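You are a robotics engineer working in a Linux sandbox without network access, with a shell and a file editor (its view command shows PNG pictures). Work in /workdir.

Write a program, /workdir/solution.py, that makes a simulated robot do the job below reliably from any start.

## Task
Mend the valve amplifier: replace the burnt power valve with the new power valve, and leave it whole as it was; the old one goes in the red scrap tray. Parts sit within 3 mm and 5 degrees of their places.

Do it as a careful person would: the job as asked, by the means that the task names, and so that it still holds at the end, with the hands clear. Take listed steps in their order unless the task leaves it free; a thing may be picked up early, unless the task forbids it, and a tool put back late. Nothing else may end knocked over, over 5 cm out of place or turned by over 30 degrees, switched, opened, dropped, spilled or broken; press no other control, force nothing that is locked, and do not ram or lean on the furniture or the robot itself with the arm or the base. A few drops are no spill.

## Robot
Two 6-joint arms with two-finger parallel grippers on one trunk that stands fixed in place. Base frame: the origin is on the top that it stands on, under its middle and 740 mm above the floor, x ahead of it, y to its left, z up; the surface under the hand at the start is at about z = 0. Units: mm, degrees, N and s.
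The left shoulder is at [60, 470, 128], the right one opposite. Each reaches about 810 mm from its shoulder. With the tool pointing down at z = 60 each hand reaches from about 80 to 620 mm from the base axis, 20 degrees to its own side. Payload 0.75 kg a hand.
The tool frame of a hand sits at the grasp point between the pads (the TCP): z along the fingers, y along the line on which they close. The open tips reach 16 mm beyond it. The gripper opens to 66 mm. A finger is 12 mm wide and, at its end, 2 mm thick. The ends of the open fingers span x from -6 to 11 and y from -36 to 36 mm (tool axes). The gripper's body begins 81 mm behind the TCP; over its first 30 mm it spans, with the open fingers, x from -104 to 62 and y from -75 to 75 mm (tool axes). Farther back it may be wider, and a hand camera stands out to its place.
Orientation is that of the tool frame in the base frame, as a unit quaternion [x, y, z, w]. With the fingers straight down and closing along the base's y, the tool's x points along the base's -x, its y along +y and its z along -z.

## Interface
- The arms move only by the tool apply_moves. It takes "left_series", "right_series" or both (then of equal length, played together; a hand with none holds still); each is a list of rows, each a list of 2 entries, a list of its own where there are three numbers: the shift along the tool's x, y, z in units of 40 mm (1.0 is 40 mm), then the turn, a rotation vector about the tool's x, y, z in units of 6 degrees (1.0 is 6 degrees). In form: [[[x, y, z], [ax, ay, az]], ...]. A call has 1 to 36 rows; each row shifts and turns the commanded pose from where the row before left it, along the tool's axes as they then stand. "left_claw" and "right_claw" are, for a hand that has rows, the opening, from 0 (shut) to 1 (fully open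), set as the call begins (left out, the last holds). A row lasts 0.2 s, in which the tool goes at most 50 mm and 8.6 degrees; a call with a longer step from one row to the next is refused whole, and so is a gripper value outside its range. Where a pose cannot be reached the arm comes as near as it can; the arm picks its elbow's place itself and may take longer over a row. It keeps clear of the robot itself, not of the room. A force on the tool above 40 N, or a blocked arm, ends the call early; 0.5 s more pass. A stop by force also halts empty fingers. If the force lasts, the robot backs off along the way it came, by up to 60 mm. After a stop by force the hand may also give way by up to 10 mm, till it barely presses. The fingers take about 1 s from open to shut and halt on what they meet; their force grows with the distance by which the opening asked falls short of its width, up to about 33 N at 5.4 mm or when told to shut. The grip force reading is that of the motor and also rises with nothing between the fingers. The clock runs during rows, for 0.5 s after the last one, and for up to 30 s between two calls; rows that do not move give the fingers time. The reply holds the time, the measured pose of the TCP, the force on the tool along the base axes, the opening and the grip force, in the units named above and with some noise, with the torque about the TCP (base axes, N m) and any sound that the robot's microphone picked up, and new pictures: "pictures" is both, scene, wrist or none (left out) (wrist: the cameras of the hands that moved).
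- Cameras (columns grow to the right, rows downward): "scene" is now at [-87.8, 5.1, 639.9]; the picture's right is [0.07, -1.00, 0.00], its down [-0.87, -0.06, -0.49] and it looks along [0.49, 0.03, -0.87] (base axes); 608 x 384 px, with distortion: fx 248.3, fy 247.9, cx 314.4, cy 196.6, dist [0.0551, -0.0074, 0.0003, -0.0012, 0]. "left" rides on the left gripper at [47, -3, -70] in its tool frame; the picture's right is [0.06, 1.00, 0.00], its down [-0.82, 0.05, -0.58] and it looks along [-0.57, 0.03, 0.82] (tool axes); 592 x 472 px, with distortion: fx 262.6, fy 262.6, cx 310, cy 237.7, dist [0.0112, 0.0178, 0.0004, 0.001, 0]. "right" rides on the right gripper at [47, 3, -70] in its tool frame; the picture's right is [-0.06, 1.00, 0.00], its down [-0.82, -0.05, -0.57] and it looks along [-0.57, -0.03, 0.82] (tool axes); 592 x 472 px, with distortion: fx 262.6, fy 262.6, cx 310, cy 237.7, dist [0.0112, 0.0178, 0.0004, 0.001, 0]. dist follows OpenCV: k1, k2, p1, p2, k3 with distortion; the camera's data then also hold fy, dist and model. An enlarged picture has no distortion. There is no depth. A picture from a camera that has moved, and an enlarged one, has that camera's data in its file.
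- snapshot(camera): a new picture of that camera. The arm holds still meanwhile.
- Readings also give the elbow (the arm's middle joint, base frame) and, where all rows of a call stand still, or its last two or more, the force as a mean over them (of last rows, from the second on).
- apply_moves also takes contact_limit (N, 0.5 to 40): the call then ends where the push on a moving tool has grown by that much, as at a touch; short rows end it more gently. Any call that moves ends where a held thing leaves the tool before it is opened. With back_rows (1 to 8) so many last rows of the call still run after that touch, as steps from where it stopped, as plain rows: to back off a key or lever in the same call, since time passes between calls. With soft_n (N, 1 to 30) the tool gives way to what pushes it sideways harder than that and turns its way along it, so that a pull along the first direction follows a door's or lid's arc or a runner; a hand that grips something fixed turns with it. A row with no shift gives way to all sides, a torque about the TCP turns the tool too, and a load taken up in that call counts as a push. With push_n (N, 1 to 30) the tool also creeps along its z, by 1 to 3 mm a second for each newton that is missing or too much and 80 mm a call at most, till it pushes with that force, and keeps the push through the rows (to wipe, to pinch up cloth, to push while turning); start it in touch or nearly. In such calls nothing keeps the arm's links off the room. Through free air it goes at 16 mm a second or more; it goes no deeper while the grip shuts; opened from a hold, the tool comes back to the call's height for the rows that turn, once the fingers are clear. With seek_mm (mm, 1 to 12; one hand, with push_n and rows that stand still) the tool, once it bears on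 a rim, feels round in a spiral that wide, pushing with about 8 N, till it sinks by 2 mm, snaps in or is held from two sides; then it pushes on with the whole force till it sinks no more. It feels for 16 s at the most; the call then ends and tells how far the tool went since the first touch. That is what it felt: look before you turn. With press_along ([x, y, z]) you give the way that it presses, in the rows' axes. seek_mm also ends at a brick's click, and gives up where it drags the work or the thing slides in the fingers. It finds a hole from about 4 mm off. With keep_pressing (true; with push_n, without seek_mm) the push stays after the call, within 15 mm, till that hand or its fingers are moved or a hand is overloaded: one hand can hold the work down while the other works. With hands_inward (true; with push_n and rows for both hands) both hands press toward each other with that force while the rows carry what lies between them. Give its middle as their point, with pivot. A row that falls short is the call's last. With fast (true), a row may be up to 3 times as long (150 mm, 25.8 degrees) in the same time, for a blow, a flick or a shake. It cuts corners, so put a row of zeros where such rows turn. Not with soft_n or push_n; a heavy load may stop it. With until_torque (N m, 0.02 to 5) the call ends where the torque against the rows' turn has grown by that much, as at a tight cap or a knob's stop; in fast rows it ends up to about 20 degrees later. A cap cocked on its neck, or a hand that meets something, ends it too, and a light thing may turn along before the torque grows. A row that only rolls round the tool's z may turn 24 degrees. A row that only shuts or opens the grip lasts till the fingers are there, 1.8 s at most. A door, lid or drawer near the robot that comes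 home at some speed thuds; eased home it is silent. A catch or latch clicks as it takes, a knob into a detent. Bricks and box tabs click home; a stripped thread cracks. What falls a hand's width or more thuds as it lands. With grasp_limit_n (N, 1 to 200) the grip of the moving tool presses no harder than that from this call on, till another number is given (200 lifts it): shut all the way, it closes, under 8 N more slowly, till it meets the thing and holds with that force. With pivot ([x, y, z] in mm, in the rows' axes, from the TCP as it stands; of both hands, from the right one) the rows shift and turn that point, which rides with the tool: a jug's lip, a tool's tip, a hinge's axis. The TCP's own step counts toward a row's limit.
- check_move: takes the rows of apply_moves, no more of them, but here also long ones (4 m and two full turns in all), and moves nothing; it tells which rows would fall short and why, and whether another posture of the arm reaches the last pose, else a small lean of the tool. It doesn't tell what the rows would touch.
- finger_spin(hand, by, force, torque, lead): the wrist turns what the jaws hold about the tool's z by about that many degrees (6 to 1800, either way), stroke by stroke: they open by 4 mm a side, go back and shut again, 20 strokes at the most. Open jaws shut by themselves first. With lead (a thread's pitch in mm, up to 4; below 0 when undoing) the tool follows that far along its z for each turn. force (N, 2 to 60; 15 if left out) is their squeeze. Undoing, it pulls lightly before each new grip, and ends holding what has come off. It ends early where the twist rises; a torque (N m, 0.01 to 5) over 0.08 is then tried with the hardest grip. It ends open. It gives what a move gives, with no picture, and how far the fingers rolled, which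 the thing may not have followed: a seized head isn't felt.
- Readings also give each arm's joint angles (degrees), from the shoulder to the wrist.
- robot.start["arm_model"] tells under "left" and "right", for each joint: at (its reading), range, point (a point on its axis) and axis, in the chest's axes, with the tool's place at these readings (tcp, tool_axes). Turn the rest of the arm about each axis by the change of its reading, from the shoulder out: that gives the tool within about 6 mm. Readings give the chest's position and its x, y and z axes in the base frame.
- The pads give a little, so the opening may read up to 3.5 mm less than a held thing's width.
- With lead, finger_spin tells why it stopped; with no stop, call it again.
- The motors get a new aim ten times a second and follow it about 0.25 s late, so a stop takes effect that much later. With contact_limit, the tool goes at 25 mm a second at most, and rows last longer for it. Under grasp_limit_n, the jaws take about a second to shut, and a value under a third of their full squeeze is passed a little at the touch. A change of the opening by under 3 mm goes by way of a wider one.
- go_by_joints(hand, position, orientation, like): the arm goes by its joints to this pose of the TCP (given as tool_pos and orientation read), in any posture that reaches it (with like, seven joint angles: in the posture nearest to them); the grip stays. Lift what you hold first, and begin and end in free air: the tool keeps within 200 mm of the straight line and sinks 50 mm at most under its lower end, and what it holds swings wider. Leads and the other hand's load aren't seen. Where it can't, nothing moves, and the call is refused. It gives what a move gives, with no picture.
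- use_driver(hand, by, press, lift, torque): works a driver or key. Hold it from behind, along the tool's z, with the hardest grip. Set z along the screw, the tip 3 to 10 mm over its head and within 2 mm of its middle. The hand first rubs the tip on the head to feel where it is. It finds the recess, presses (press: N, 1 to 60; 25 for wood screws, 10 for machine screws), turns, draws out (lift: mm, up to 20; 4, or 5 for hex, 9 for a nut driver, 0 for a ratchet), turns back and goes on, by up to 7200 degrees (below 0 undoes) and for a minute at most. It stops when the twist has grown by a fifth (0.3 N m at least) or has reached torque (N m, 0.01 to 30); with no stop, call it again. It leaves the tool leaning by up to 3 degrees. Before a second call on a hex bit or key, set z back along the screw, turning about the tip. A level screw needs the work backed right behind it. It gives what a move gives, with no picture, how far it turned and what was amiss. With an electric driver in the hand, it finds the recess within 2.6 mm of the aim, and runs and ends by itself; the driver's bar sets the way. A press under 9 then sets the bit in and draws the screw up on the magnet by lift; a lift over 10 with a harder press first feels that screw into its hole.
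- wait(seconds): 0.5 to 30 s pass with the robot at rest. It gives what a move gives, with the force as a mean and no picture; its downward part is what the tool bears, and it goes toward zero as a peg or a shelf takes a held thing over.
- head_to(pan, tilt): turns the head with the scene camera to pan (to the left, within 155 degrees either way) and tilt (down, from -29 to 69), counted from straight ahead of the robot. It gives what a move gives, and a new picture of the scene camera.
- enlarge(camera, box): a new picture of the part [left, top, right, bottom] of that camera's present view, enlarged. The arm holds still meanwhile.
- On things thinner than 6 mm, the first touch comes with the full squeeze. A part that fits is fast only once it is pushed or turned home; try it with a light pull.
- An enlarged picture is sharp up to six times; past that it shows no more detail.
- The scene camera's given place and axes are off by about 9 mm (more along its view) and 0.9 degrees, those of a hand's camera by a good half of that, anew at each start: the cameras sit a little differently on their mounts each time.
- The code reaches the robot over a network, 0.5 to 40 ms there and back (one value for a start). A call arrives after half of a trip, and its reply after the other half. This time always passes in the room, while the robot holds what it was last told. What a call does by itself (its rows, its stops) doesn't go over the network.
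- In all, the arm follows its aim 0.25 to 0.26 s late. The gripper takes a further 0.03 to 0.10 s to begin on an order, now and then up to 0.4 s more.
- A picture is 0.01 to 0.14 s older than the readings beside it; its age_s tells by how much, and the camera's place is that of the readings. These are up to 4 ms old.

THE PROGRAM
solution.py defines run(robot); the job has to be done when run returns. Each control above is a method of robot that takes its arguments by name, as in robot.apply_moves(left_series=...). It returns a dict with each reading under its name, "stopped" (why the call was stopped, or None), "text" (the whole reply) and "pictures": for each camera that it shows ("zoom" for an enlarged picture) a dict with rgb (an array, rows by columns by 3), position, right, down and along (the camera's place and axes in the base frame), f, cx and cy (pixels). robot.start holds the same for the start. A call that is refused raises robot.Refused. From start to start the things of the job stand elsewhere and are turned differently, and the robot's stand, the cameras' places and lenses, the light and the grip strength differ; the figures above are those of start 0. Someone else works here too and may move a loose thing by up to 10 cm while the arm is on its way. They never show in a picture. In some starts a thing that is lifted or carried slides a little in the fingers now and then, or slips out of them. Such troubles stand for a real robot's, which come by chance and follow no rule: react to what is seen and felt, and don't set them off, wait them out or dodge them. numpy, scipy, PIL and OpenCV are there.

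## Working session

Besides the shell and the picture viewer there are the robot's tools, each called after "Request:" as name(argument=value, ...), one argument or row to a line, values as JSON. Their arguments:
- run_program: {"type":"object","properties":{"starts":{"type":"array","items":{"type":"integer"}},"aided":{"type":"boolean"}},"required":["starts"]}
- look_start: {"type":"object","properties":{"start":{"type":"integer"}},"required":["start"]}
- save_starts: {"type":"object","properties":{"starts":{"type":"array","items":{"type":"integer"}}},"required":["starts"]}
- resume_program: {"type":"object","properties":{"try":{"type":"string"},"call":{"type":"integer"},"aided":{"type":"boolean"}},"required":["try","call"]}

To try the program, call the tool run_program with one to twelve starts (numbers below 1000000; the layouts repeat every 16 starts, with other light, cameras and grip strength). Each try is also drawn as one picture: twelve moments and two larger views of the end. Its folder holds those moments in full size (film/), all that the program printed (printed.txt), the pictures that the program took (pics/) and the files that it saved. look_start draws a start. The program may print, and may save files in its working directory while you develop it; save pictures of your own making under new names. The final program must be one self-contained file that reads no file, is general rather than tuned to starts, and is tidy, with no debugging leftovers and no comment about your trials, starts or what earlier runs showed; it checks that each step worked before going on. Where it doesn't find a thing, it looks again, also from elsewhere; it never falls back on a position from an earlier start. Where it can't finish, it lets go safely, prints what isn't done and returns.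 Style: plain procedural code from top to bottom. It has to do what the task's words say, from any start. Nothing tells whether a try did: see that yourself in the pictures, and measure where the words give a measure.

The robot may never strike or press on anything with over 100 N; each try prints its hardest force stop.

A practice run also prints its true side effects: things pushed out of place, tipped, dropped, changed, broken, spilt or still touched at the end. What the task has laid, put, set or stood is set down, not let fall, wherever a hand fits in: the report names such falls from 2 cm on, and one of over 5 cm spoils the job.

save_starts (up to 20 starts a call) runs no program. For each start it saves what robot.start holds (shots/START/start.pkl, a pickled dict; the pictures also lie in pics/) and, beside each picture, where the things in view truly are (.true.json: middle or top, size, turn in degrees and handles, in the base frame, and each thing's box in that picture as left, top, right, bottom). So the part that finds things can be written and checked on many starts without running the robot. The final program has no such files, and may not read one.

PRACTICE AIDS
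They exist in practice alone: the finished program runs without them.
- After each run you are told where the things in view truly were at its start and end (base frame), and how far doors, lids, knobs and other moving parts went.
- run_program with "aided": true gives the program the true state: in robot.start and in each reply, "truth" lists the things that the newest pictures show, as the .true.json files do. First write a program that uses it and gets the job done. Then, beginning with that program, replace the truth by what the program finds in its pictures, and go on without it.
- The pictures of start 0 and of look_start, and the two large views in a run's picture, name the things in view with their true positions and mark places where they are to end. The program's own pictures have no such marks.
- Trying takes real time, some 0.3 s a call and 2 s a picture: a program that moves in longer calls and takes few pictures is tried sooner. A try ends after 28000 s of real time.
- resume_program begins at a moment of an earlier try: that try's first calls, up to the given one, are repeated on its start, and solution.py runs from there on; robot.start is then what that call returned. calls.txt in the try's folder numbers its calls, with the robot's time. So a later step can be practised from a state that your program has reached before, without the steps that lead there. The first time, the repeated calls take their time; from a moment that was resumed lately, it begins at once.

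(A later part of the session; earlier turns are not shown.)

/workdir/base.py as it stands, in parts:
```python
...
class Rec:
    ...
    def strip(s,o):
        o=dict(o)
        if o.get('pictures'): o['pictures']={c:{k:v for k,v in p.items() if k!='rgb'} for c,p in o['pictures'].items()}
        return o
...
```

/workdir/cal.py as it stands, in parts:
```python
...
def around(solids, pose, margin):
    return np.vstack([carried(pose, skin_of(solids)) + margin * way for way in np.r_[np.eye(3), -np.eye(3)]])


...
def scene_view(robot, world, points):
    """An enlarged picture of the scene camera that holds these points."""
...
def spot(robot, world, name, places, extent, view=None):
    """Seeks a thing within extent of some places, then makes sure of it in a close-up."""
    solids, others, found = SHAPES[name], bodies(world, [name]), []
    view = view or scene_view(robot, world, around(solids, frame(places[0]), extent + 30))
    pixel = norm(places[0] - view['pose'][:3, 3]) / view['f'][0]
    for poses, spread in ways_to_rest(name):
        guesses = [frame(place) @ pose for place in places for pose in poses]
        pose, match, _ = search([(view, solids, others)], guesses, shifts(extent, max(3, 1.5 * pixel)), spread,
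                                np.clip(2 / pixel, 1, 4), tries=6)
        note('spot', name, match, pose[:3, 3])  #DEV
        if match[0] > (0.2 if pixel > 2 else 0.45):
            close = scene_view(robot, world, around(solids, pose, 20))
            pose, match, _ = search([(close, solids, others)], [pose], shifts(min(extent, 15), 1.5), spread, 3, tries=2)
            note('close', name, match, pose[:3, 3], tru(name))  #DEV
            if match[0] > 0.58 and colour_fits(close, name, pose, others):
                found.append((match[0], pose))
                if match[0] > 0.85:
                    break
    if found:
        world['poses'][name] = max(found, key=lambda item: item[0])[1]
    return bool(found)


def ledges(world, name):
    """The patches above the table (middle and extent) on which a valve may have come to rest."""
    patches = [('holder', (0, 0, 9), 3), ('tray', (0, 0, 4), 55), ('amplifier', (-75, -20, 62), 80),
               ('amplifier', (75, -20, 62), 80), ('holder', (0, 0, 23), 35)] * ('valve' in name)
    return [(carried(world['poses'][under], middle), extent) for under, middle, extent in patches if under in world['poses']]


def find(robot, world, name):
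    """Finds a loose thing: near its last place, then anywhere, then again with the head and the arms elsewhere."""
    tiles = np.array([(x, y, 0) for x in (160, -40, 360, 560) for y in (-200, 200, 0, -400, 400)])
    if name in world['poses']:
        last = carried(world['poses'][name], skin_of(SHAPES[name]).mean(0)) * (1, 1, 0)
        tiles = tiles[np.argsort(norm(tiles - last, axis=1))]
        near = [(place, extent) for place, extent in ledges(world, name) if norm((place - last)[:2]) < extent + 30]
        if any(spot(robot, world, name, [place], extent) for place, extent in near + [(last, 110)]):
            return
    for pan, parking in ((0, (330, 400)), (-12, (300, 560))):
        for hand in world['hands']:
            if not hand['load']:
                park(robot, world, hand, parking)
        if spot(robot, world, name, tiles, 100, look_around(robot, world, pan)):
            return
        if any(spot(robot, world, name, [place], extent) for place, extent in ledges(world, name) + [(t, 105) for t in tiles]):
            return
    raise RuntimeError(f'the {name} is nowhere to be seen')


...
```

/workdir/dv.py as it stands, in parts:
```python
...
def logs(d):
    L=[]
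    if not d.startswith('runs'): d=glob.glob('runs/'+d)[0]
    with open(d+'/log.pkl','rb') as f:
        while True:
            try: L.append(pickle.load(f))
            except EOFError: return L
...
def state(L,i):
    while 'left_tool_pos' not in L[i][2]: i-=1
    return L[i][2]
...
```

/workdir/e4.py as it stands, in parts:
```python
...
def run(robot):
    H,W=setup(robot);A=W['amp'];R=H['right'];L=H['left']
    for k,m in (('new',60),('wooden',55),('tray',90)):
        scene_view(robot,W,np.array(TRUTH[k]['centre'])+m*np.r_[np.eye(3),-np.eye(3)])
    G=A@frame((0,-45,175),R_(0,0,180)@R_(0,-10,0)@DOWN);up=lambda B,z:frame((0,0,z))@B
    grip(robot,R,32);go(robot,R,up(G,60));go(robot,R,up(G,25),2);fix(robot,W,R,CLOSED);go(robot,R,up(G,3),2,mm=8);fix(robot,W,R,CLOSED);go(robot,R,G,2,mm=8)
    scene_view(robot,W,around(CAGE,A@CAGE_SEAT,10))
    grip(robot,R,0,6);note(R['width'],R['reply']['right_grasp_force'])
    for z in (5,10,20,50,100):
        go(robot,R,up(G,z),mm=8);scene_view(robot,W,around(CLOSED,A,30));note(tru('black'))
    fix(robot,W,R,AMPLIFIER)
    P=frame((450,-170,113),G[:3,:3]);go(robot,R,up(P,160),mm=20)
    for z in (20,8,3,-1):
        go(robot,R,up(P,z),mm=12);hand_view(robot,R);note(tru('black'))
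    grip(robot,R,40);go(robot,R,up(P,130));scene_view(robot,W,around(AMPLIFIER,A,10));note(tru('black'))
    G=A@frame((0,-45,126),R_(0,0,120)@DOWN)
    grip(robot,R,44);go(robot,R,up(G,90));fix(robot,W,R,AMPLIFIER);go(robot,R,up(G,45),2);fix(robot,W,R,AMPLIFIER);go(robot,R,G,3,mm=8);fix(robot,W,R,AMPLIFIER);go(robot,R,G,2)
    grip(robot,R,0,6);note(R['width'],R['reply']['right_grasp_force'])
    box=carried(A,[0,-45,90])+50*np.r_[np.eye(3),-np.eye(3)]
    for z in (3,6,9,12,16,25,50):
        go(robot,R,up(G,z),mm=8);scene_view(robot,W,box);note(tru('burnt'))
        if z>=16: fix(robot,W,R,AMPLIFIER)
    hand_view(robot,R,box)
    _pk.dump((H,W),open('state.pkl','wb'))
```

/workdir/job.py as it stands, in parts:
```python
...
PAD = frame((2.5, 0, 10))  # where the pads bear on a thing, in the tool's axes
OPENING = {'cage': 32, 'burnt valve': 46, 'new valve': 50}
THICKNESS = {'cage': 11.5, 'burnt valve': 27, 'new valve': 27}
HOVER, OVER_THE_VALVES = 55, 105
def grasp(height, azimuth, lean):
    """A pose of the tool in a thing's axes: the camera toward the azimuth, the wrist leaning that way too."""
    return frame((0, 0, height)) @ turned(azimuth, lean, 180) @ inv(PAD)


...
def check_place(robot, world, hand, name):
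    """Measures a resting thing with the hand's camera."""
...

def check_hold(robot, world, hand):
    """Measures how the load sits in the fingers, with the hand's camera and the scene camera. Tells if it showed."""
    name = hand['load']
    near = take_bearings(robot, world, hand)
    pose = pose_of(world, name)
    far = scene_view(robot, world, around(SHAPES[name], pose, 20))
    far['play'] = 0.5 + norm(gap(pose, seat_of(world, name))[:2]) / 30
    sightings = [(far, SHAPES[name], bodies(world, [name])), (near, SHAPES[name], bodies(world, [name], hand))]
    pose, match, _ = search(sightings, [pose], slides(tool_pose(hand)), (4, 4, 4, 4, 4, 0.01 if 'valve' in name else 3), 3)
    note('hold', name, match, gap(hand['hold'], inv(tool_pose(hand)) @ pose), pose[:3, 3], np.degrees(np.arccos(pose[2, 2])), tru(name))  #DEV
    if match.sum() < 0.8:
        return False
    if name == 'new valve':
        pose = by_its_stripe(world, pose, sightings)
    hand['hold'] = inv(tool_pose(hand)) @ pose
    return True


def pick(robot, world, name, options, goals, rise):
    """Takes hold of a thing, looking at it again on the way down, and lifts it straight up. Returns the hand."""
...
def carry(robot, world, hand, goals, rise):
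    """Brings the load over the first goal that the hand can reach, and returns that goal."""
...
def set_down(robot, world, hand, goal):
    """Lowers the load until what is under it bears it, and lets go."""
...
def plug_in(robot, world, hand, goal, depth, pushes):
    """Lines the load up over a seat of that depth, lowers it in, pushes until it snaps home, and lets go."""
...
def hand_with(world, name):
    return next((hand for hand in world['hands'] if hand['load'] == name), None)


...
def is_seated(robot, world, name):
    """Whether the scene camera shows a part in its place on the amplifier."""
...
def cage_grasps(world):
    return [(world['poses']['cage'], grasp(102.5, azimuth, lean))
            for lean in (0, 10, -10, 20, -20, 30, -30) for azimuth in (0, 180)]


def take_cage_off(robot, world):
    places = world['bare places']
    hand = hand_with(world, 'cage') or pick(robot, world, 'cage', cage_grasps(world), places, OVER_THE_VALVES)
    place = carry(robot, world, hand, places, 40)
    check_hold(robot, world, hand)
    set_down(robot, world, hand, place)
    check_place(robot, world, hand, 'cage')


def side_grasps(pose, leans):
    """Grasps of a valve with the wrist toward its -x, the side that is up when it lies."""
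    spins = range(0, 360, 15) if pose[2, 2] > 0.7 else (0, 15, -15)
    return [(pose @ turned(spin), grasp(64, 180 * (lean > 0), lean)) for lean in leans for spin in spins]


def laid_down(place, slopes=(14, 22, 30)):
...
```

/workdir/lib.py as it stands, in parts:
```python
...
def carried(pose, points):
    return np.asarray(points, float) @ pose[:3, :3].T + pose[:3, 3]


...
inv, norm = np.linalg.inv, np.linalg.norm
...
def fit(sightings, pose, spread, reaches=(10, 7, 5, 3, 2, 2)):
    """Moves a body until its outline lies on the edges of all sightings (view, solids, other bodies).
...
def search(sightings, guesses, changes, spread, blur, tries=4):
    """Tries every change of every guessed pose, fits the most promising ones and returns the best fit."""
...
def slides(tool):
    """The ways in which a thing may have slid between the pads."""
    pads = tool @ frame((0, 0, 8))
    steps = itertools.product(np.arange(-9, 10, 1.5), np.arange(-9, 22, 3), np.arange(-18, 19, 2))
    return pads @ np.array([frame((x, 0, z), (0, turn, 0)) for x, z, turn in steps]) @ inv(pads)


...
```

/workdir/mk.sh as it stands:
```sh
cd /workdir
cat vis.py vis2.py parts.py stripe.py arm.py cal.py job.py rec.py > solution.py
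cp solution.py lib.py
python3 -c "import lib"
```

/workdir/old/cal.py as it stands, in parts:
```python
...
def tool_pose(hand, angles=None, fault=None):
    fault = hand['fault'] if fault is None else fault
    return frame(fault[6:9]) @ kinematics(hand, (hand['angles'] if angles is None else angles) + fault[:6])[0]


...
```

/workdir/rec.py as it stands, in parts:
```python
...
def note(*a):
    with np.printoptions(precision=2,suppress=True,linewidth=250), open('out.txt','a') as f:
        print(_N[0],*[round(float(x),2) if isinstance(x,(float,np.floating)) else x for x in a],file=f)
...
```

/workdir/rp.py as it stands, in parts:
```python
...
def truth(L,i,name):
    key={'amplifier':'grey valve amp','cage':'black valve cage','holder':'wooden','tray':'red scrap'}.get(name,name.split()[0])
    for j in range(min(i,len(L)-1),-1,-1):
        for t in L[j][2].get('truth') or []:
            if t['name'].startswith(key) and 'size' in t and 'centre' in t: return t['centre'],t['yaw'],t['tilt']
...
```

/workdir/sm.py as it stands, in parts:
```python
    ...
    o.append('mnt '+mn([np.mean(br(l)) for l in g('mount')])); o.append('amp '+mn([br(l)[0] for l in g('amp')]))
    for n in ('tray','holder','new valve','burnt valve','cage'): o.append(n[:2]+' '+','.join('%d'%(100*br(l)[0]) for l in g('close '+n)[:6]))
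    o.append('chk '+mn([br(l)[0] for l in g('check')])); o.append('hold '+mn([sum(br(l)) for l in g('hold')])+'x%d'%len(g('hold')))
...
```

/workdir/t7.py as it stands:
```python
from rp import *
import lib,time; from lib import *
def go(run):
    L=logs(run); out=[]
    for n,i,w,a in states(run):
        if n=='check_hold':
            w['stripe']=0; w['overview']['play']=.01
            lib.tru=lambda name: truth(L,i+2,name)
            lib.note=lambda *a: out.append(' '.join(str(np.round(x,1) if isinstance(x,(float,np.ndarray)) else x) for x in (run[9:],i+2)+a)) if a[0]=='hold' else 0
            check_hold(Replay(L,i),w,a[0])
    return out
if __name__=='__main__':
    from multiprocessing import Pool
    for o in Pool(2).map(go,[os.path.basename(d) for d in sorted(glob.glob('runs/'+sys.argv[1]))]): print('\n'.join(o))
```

View /workdir/v/m.png

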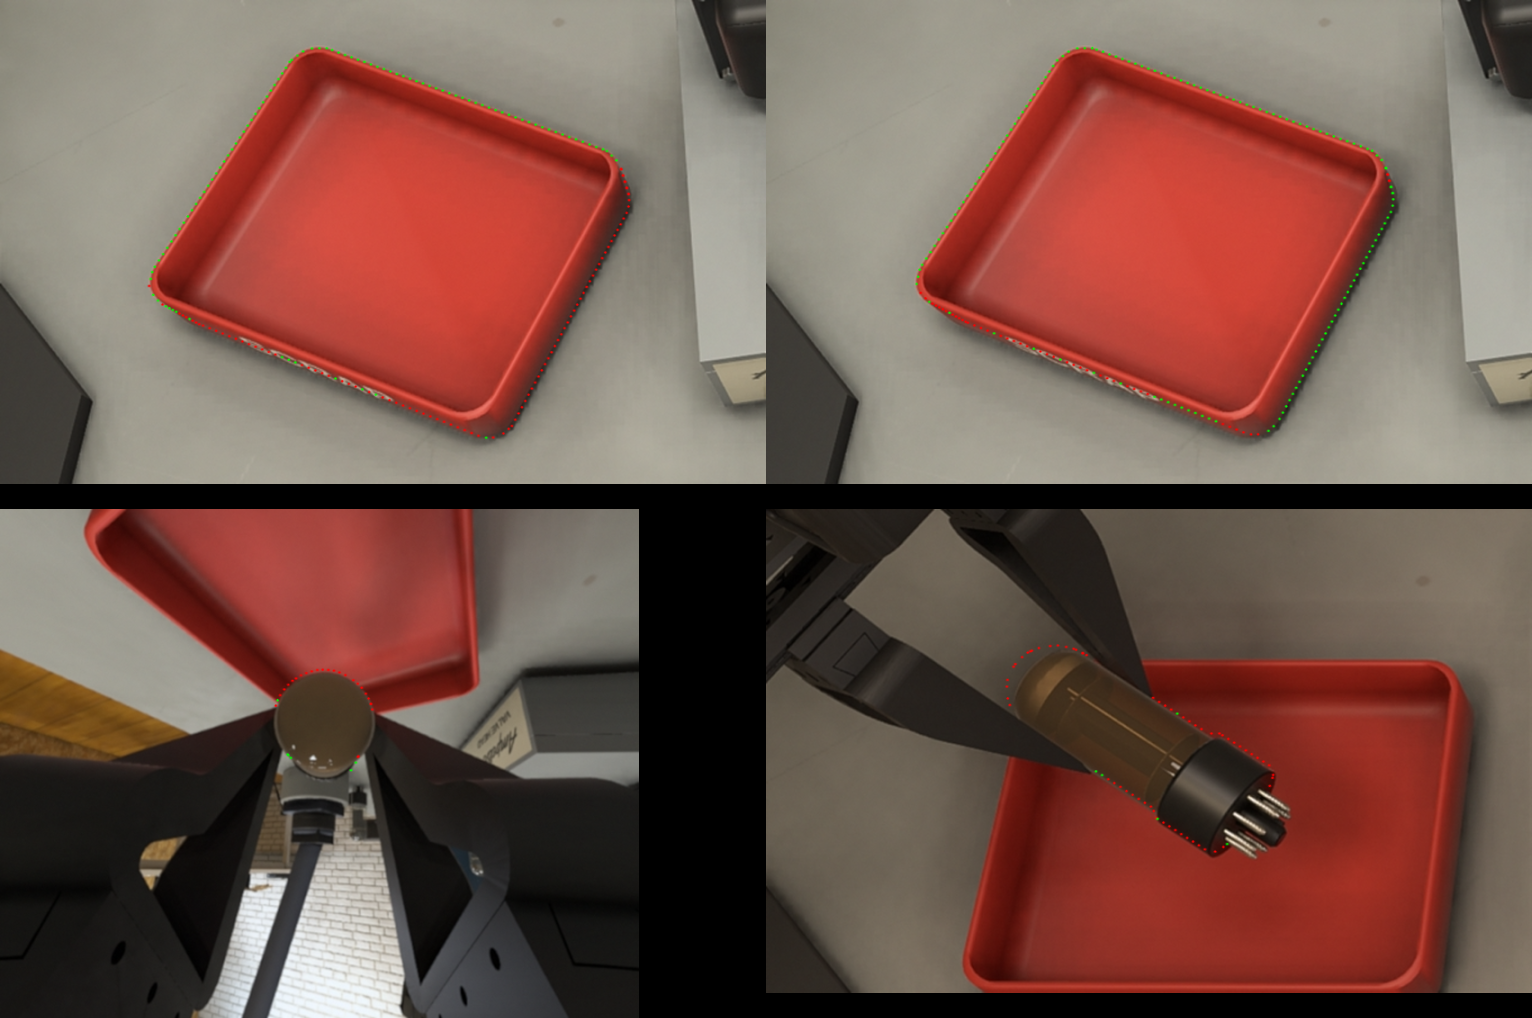

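```bash
cd /workdir && python3 - <<'E'
s=open('cal.py').read()
s=s.replace("close = scene_view(robot, world, around(solids, pose, 20))","close = scene_view(robot, world, around(solids, pose, 110 if name == 'tray' else 20))")
open('cal.py','w').write(s)
s=open('job.py').read()
s=s.replace('''    pose, match, _ = search(sightings, [pose], slides(tool_pose(hand)), (4, 4, 4, 4, 4, 0.01 if 'valve' in name else 3), 3)
''','''    spread = (3, 3, 3, 3, 3, 0.01 if 'valve' in name else 3)
    kept, slid = fit(sightings, pose, spread), search(sightings, [pose], slides(tool_pose(hand)), spread, 3)
    pose, match, _ = slid if slid[1].sum() > kept[1].sum() + 0.15 else kept
''').replace("note('hold', name, match,","note('hold', name, match, round(kept[1].sum() - slid[1].sum(), 2),")
open('job.py','w').write(s)
E
sh mk.sh; (time OMP_NUM_THREADS=1 python3 rp.py '012*') 2>&1 | tail -5
```

```text
real	9m10.072s
user	15m41.238s
sys	0m33.953s
```

```bash
cd /workdir && cat > t10.py <<'E'
"""true motion of things when not held, and true slides when held"""
from rp import *
for d in sorted(glob.glob('runs/'+sys.argv[1])):
    L=logs(d); out=[]
    for name in ('amplifier','tray','holder','new valve','cage','burnt valve'):
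        last=None
        for i in range(len(L)):
            t=truth(L[i:i+1],0,name)
            if t is None: continue
            st=state(L,i); held=any(st[s+'_grasp_force']>8 for s in('left','right'))
            if last is not None:
                anyheld=any(state(L,j)[s+'_grasp_force']>8 for j in range(last[0],i+1) for s in('left','right'))
                mv=np.linalg.norm(np.subtract(t[0],last[1][0]))
                if mv>3 and (not anyheld or name in('amplifier','tray','holder')): out.append((name,last[0],i,round(mv)))
            last=(i,t)
    print(d,out)
E
python3 t10.py '01[12]*'
```

```text
runs/011_start10 []
runs/011_start13 []
runs/011_start14 []
runs/011_start15 []
runs/011_start2 []
runs/011_start7 []
runs/012_start0 []
runs/012_start1 []
runs/012_start10 []
runs/012_start11 []
runs/012_start12 []
runs/012_start13 [('tray', 92, 93, 4)]
runs/012_start15 []
runs/012_start3 []
runs/012_start4 []
runs/012_start5 []
runs/012_start6 []
runs/012_start9 []
```

```bash
cd /workdir && OMP_NUM_THREADS=1 python3 t7.py '012*' | tr -s ' ' | sed 's/\.0,/,/g; s/hold //' > v/h.txt; grep -v cage v/h.txt | sed -E 's/\] \[[^]]*\] ([0-9.]+) \(\[[^]]*\], [-0-9]+,/] \1 (/'; grep cage v/h.txt | awk '{print}' | python3 -c "
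import sys,re
for l in sys.stdin:
    b=re.findall(r'\[([^\]]*)\]',l); v=[float(x) for x in b[1].split()]
    if max(map(abs,v))>2: print(l.strip())"
```

```text
0 81 burnt valve [0.6 0.8] -0.2 [-1.7 -0. 2.2 -0.1 -0.4 -0.1] 76.5 ( 77)
0 115 new valve [0.9 0.8] -0.0 [-0.4 -0.4 -0.8 1.2 -0.3 0. ] 1.0 ( 0)
0 121 new valve [1. 0.8] 0.1 [ 0.1 0.1 0.3 -0. 0.5 0. ] 0.4 ( 1)
1 69 burnt valve [0.5 0.9] -0.0 [-0.6 0.3 1.4 0. 0.2 0. ] 75.6 ( 75)
1 100 new valve [0.9 0.9] 0.0 [ 0.3 0.6 0.3 -0.1 0.3 0. ] 0.6 ( 1)
1 104 new valve [0.9 0.8] 0.1 [-0. -0.2 0.1 0.2 0.1 0. ] 0.2 ( 1)
10 77 burnt valve [0.7 0.7] -0.0 [ 0.6 -0.2 1.9 0.2 1.3 0.1] 74.3 ( 76)
10 110 new valve [0.9 0.8] -0.1 [-0.4 0.3 -0. 0.3 -0.4 -0. ] 0.8 ( 1)
10 116 new valve [0.8 0.8] 0.0 [ 0.1 0. 0.4 -0.2 0.3 0. ] 0.3 ( 1)
10 119 new valve [0.8 0.9] 0.0 [-0.2 0. 0. 0.1 0. 0. ] 0.2 ( 0)
11 82 burnt valve [1. 0.7] -0.1 [-0.9 0.4 2.2 -0.1 0.3 -0.1] 76.2 ( 76)
11 119 new valve [0.9 0.9] 0.0 [ 0. 0.5 -0.2 0.5 0.6 0. ] 0.9 ( 0)
11 126 new valve [0.9 0.7] -0.0 [-0.5 -0.2 0.1 0.3 -1.1 -0. ] 1.2 ( 1)
12 71 burnt valve [0.8 0.8] -0.1 [-1.1 0.8 0.7 -0.3 -0. -0.3] 75.6 ( 75)
12 105 new valve [0.9 0.8] -0.0 [ 0.3 -0. 0.1 -0.6 0.3 -0. ] 0.7 ( 1)
12 109 new valve [0.8 0.7] -0.1 [-0.5 -0.3 0.4 0.6 -1. 0. ] 1.0 ( 0)
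12 116 new valve [0.8 0.8] -0.1 [ 0.1 -0.4 0.7 0.3 0.8 0. ] 0.5 ( 2)
12 120 new valve [0.8 0.8] 0.0 [ 0.1 -0.2 0.1 0.1 0.2 0. ] 0.1 ( 1)
13 86 burnt valve [0.8 0.7] 0.1 [-0.3 0.3 0.6 -0. 0.4 -0. ] 75.2 ( 75)
13 150 new valve [0.9 0.8] -0.1 [-1. -0.2 -0.4 -0.7 -0.5 0. ] 0.9 ( 1)
13 154 new valve [0.8 0.8] 0.3 [ 0.2 -0.3 0.8 0.3 0.5 -0. ] 0.6 ( 1)
15 72 burnt valve [0.8 0.9] 0.1 [-1.5 0.5 1.5 -0.4 0.6 -0.3] 75.2 ( 75)
15 111 new valve [0.8 0.8] -0.1 [-0.1 -0.2 1.4 0.1 -0.3 -0. ] 0.2 ( 0)
15 116 new valve [0.8 0.8] 0.0 [ 0. -0.1 0.6 0.2 0.5 0. ] 0.5 ( 0)

4 75 burnt valve [1. 0.9] -0.0 [-0.4 0.6 1. -0.2 0.5 -0.2] 75.5 ( 76)
4 115 new valve [0.9 0.9] 0.0 [ 0.3 0.5 0.3 -0.7 0.1 -0. ] 0.3 ( 0)
4 118 new valve [0.6 0.7] -0.1 [-0.1 0.2 0.3 -0.3 -0.4 0. ] 0.7 ( 1)
5 80 burnt valve [0.6 0.8] -0.1 [ 0.1 -0.1 1.2 0.2 0.7 0.2] 74.7 ( 76)
5 126 new valve [0.9 1. ] 0.1 [-0.8 0. -0.2 0.3 0.1 0. ] 0.5 ( 0)
5 133 new valve [0.8 0.8] -0.1 [-0.2 -0.3 0.2 0.5 -0.6 -0. ] 1.0 ( 0)
5 140 new valve [0.8 0.8] 0.0 [-0. -0. 0.6 0. 0.4 0. ] 0.4 ( 2)
6 84 burnt valve [0.7 0.8] -0.1 [ 0.1 0.7 0.7 -0.1 -0.2 -0. ] 75.7 ( 75)
6 128 new valve [1. 0.7] 0.0 [ 0.1 0. 0.3 0.4 0.1 -0. ] 0.4 ( 0)
6 131 new valve [0.8 0.7] 0.0 [-0.7 0.2 0.3 -0.5 -1.1 -0. ] 1.1 ( 0)
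9 73 burnt valve [0.4 0.8] -0.6 [-3.1 -0.1 7.9 -0.6 2.4 -0.4] 74.6 ( 76)
9 109 new valve [0.9 0.9] -0.1 [ 0. -0.7 -0.6 0.7 -0.9 -0. ] 1.2 ( 0)
9 112 new valve [0.8 0.8] -0.0 [-0.3 -0.2 0.5 0.6 -0.8 -0. ] 1.1 ( 1)
15 138 cage [1. 0.9] -0.0 [ 0.8 -0.1 4.9 -0. -0.1 -0.4] [249.5 -5.3 159.3] 0.2 ([235, 4, 215.0], -119, 0)
6 53 cage [1. 0.9] 0.0 [-0.3 0.1 5. -0.1 -0.2 -0. ] [ 432.2 -129.7 32.2] 0.3 ([437, -107, 88.0], -97, 0)
9 146 cage [1. 1.] -0.0 [ 1.9 0.3 4.8 -0.1 0. 0.1] [187. -11.5 70.9] 0.3 ([191, -12, 127.0], -86, 0)
```

```bash
cd /workdir && python3 - <<'E'
s=open('job.py').read()
s=s.replace("OPENING = {'cage': 32,","OPENING = {'cage': 22,").replace("grasp(102.5, azimuth, lean)","grasp(99, azimuth, lean)")
a=s.index('def take_cage_off('); b=s.index('def side_grasps(')
s=s[:a]+'''def take_cage_off(robot, world):
    hand, places = hand_with(world, 'cage'), world['bare places']
    if not hand:
        if not is_seated(robot, world, 'cage'):
            find(robot, world, 'cage')
        if world['poses']['cage'][2, 3] < 40:
            return
        hand = pick(robot, world, 'cage', cage_grasps(world), places, OVER_THE_VALVES)
    place = carry(robot, world, hand, places, 40)
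    check_hold(robot, world, hand)
    set_down(robot, world, hand, place)
    check_place(robot, world, hand, 'cage')


'''+s[b:]
s=s.replace('''    check_hold(robot, world, hand)
    plug_in(robot, world, hand, seat, 14, (6, 12, 17))
''','''    check_hold(robot, world, hand)
    plug_in(robot, world, hand, seat, 14, (6, 12, 17))
''')
open('job.py','w').write(s)
s=open('cal.py').read()
a=s.index('def ledges('); b=s.index('def find(')
s=s[:a]+'''def ledges(world, name):
    """The patches above the table (middle and extent) on which a thing may have come to rest."""
    patches = [('amplifier', (0, -45, z), 25) for z in (62, 67, 72)] if name == 'cage' else []
    if 'valve' in name:
        patches = [('holder', (0, 0, 9), 3), ('tray', (0, 0, 4), 55), ('amplifier', (0, -45, 58), 3),
                   ('amplifier', (-75, -20, 62), 80), ('amplifier', (75, -20, 62), 80), ('holder', (0, 0, 23), 35)]
    return [(carried(world['poses'][under], middle), extent) for under, middle, extent in patches if under in world['poses']]


'''+s[b:]
open('cal.py','w').write(s)
E
sh mk.sh
```

```text
(no output)
```

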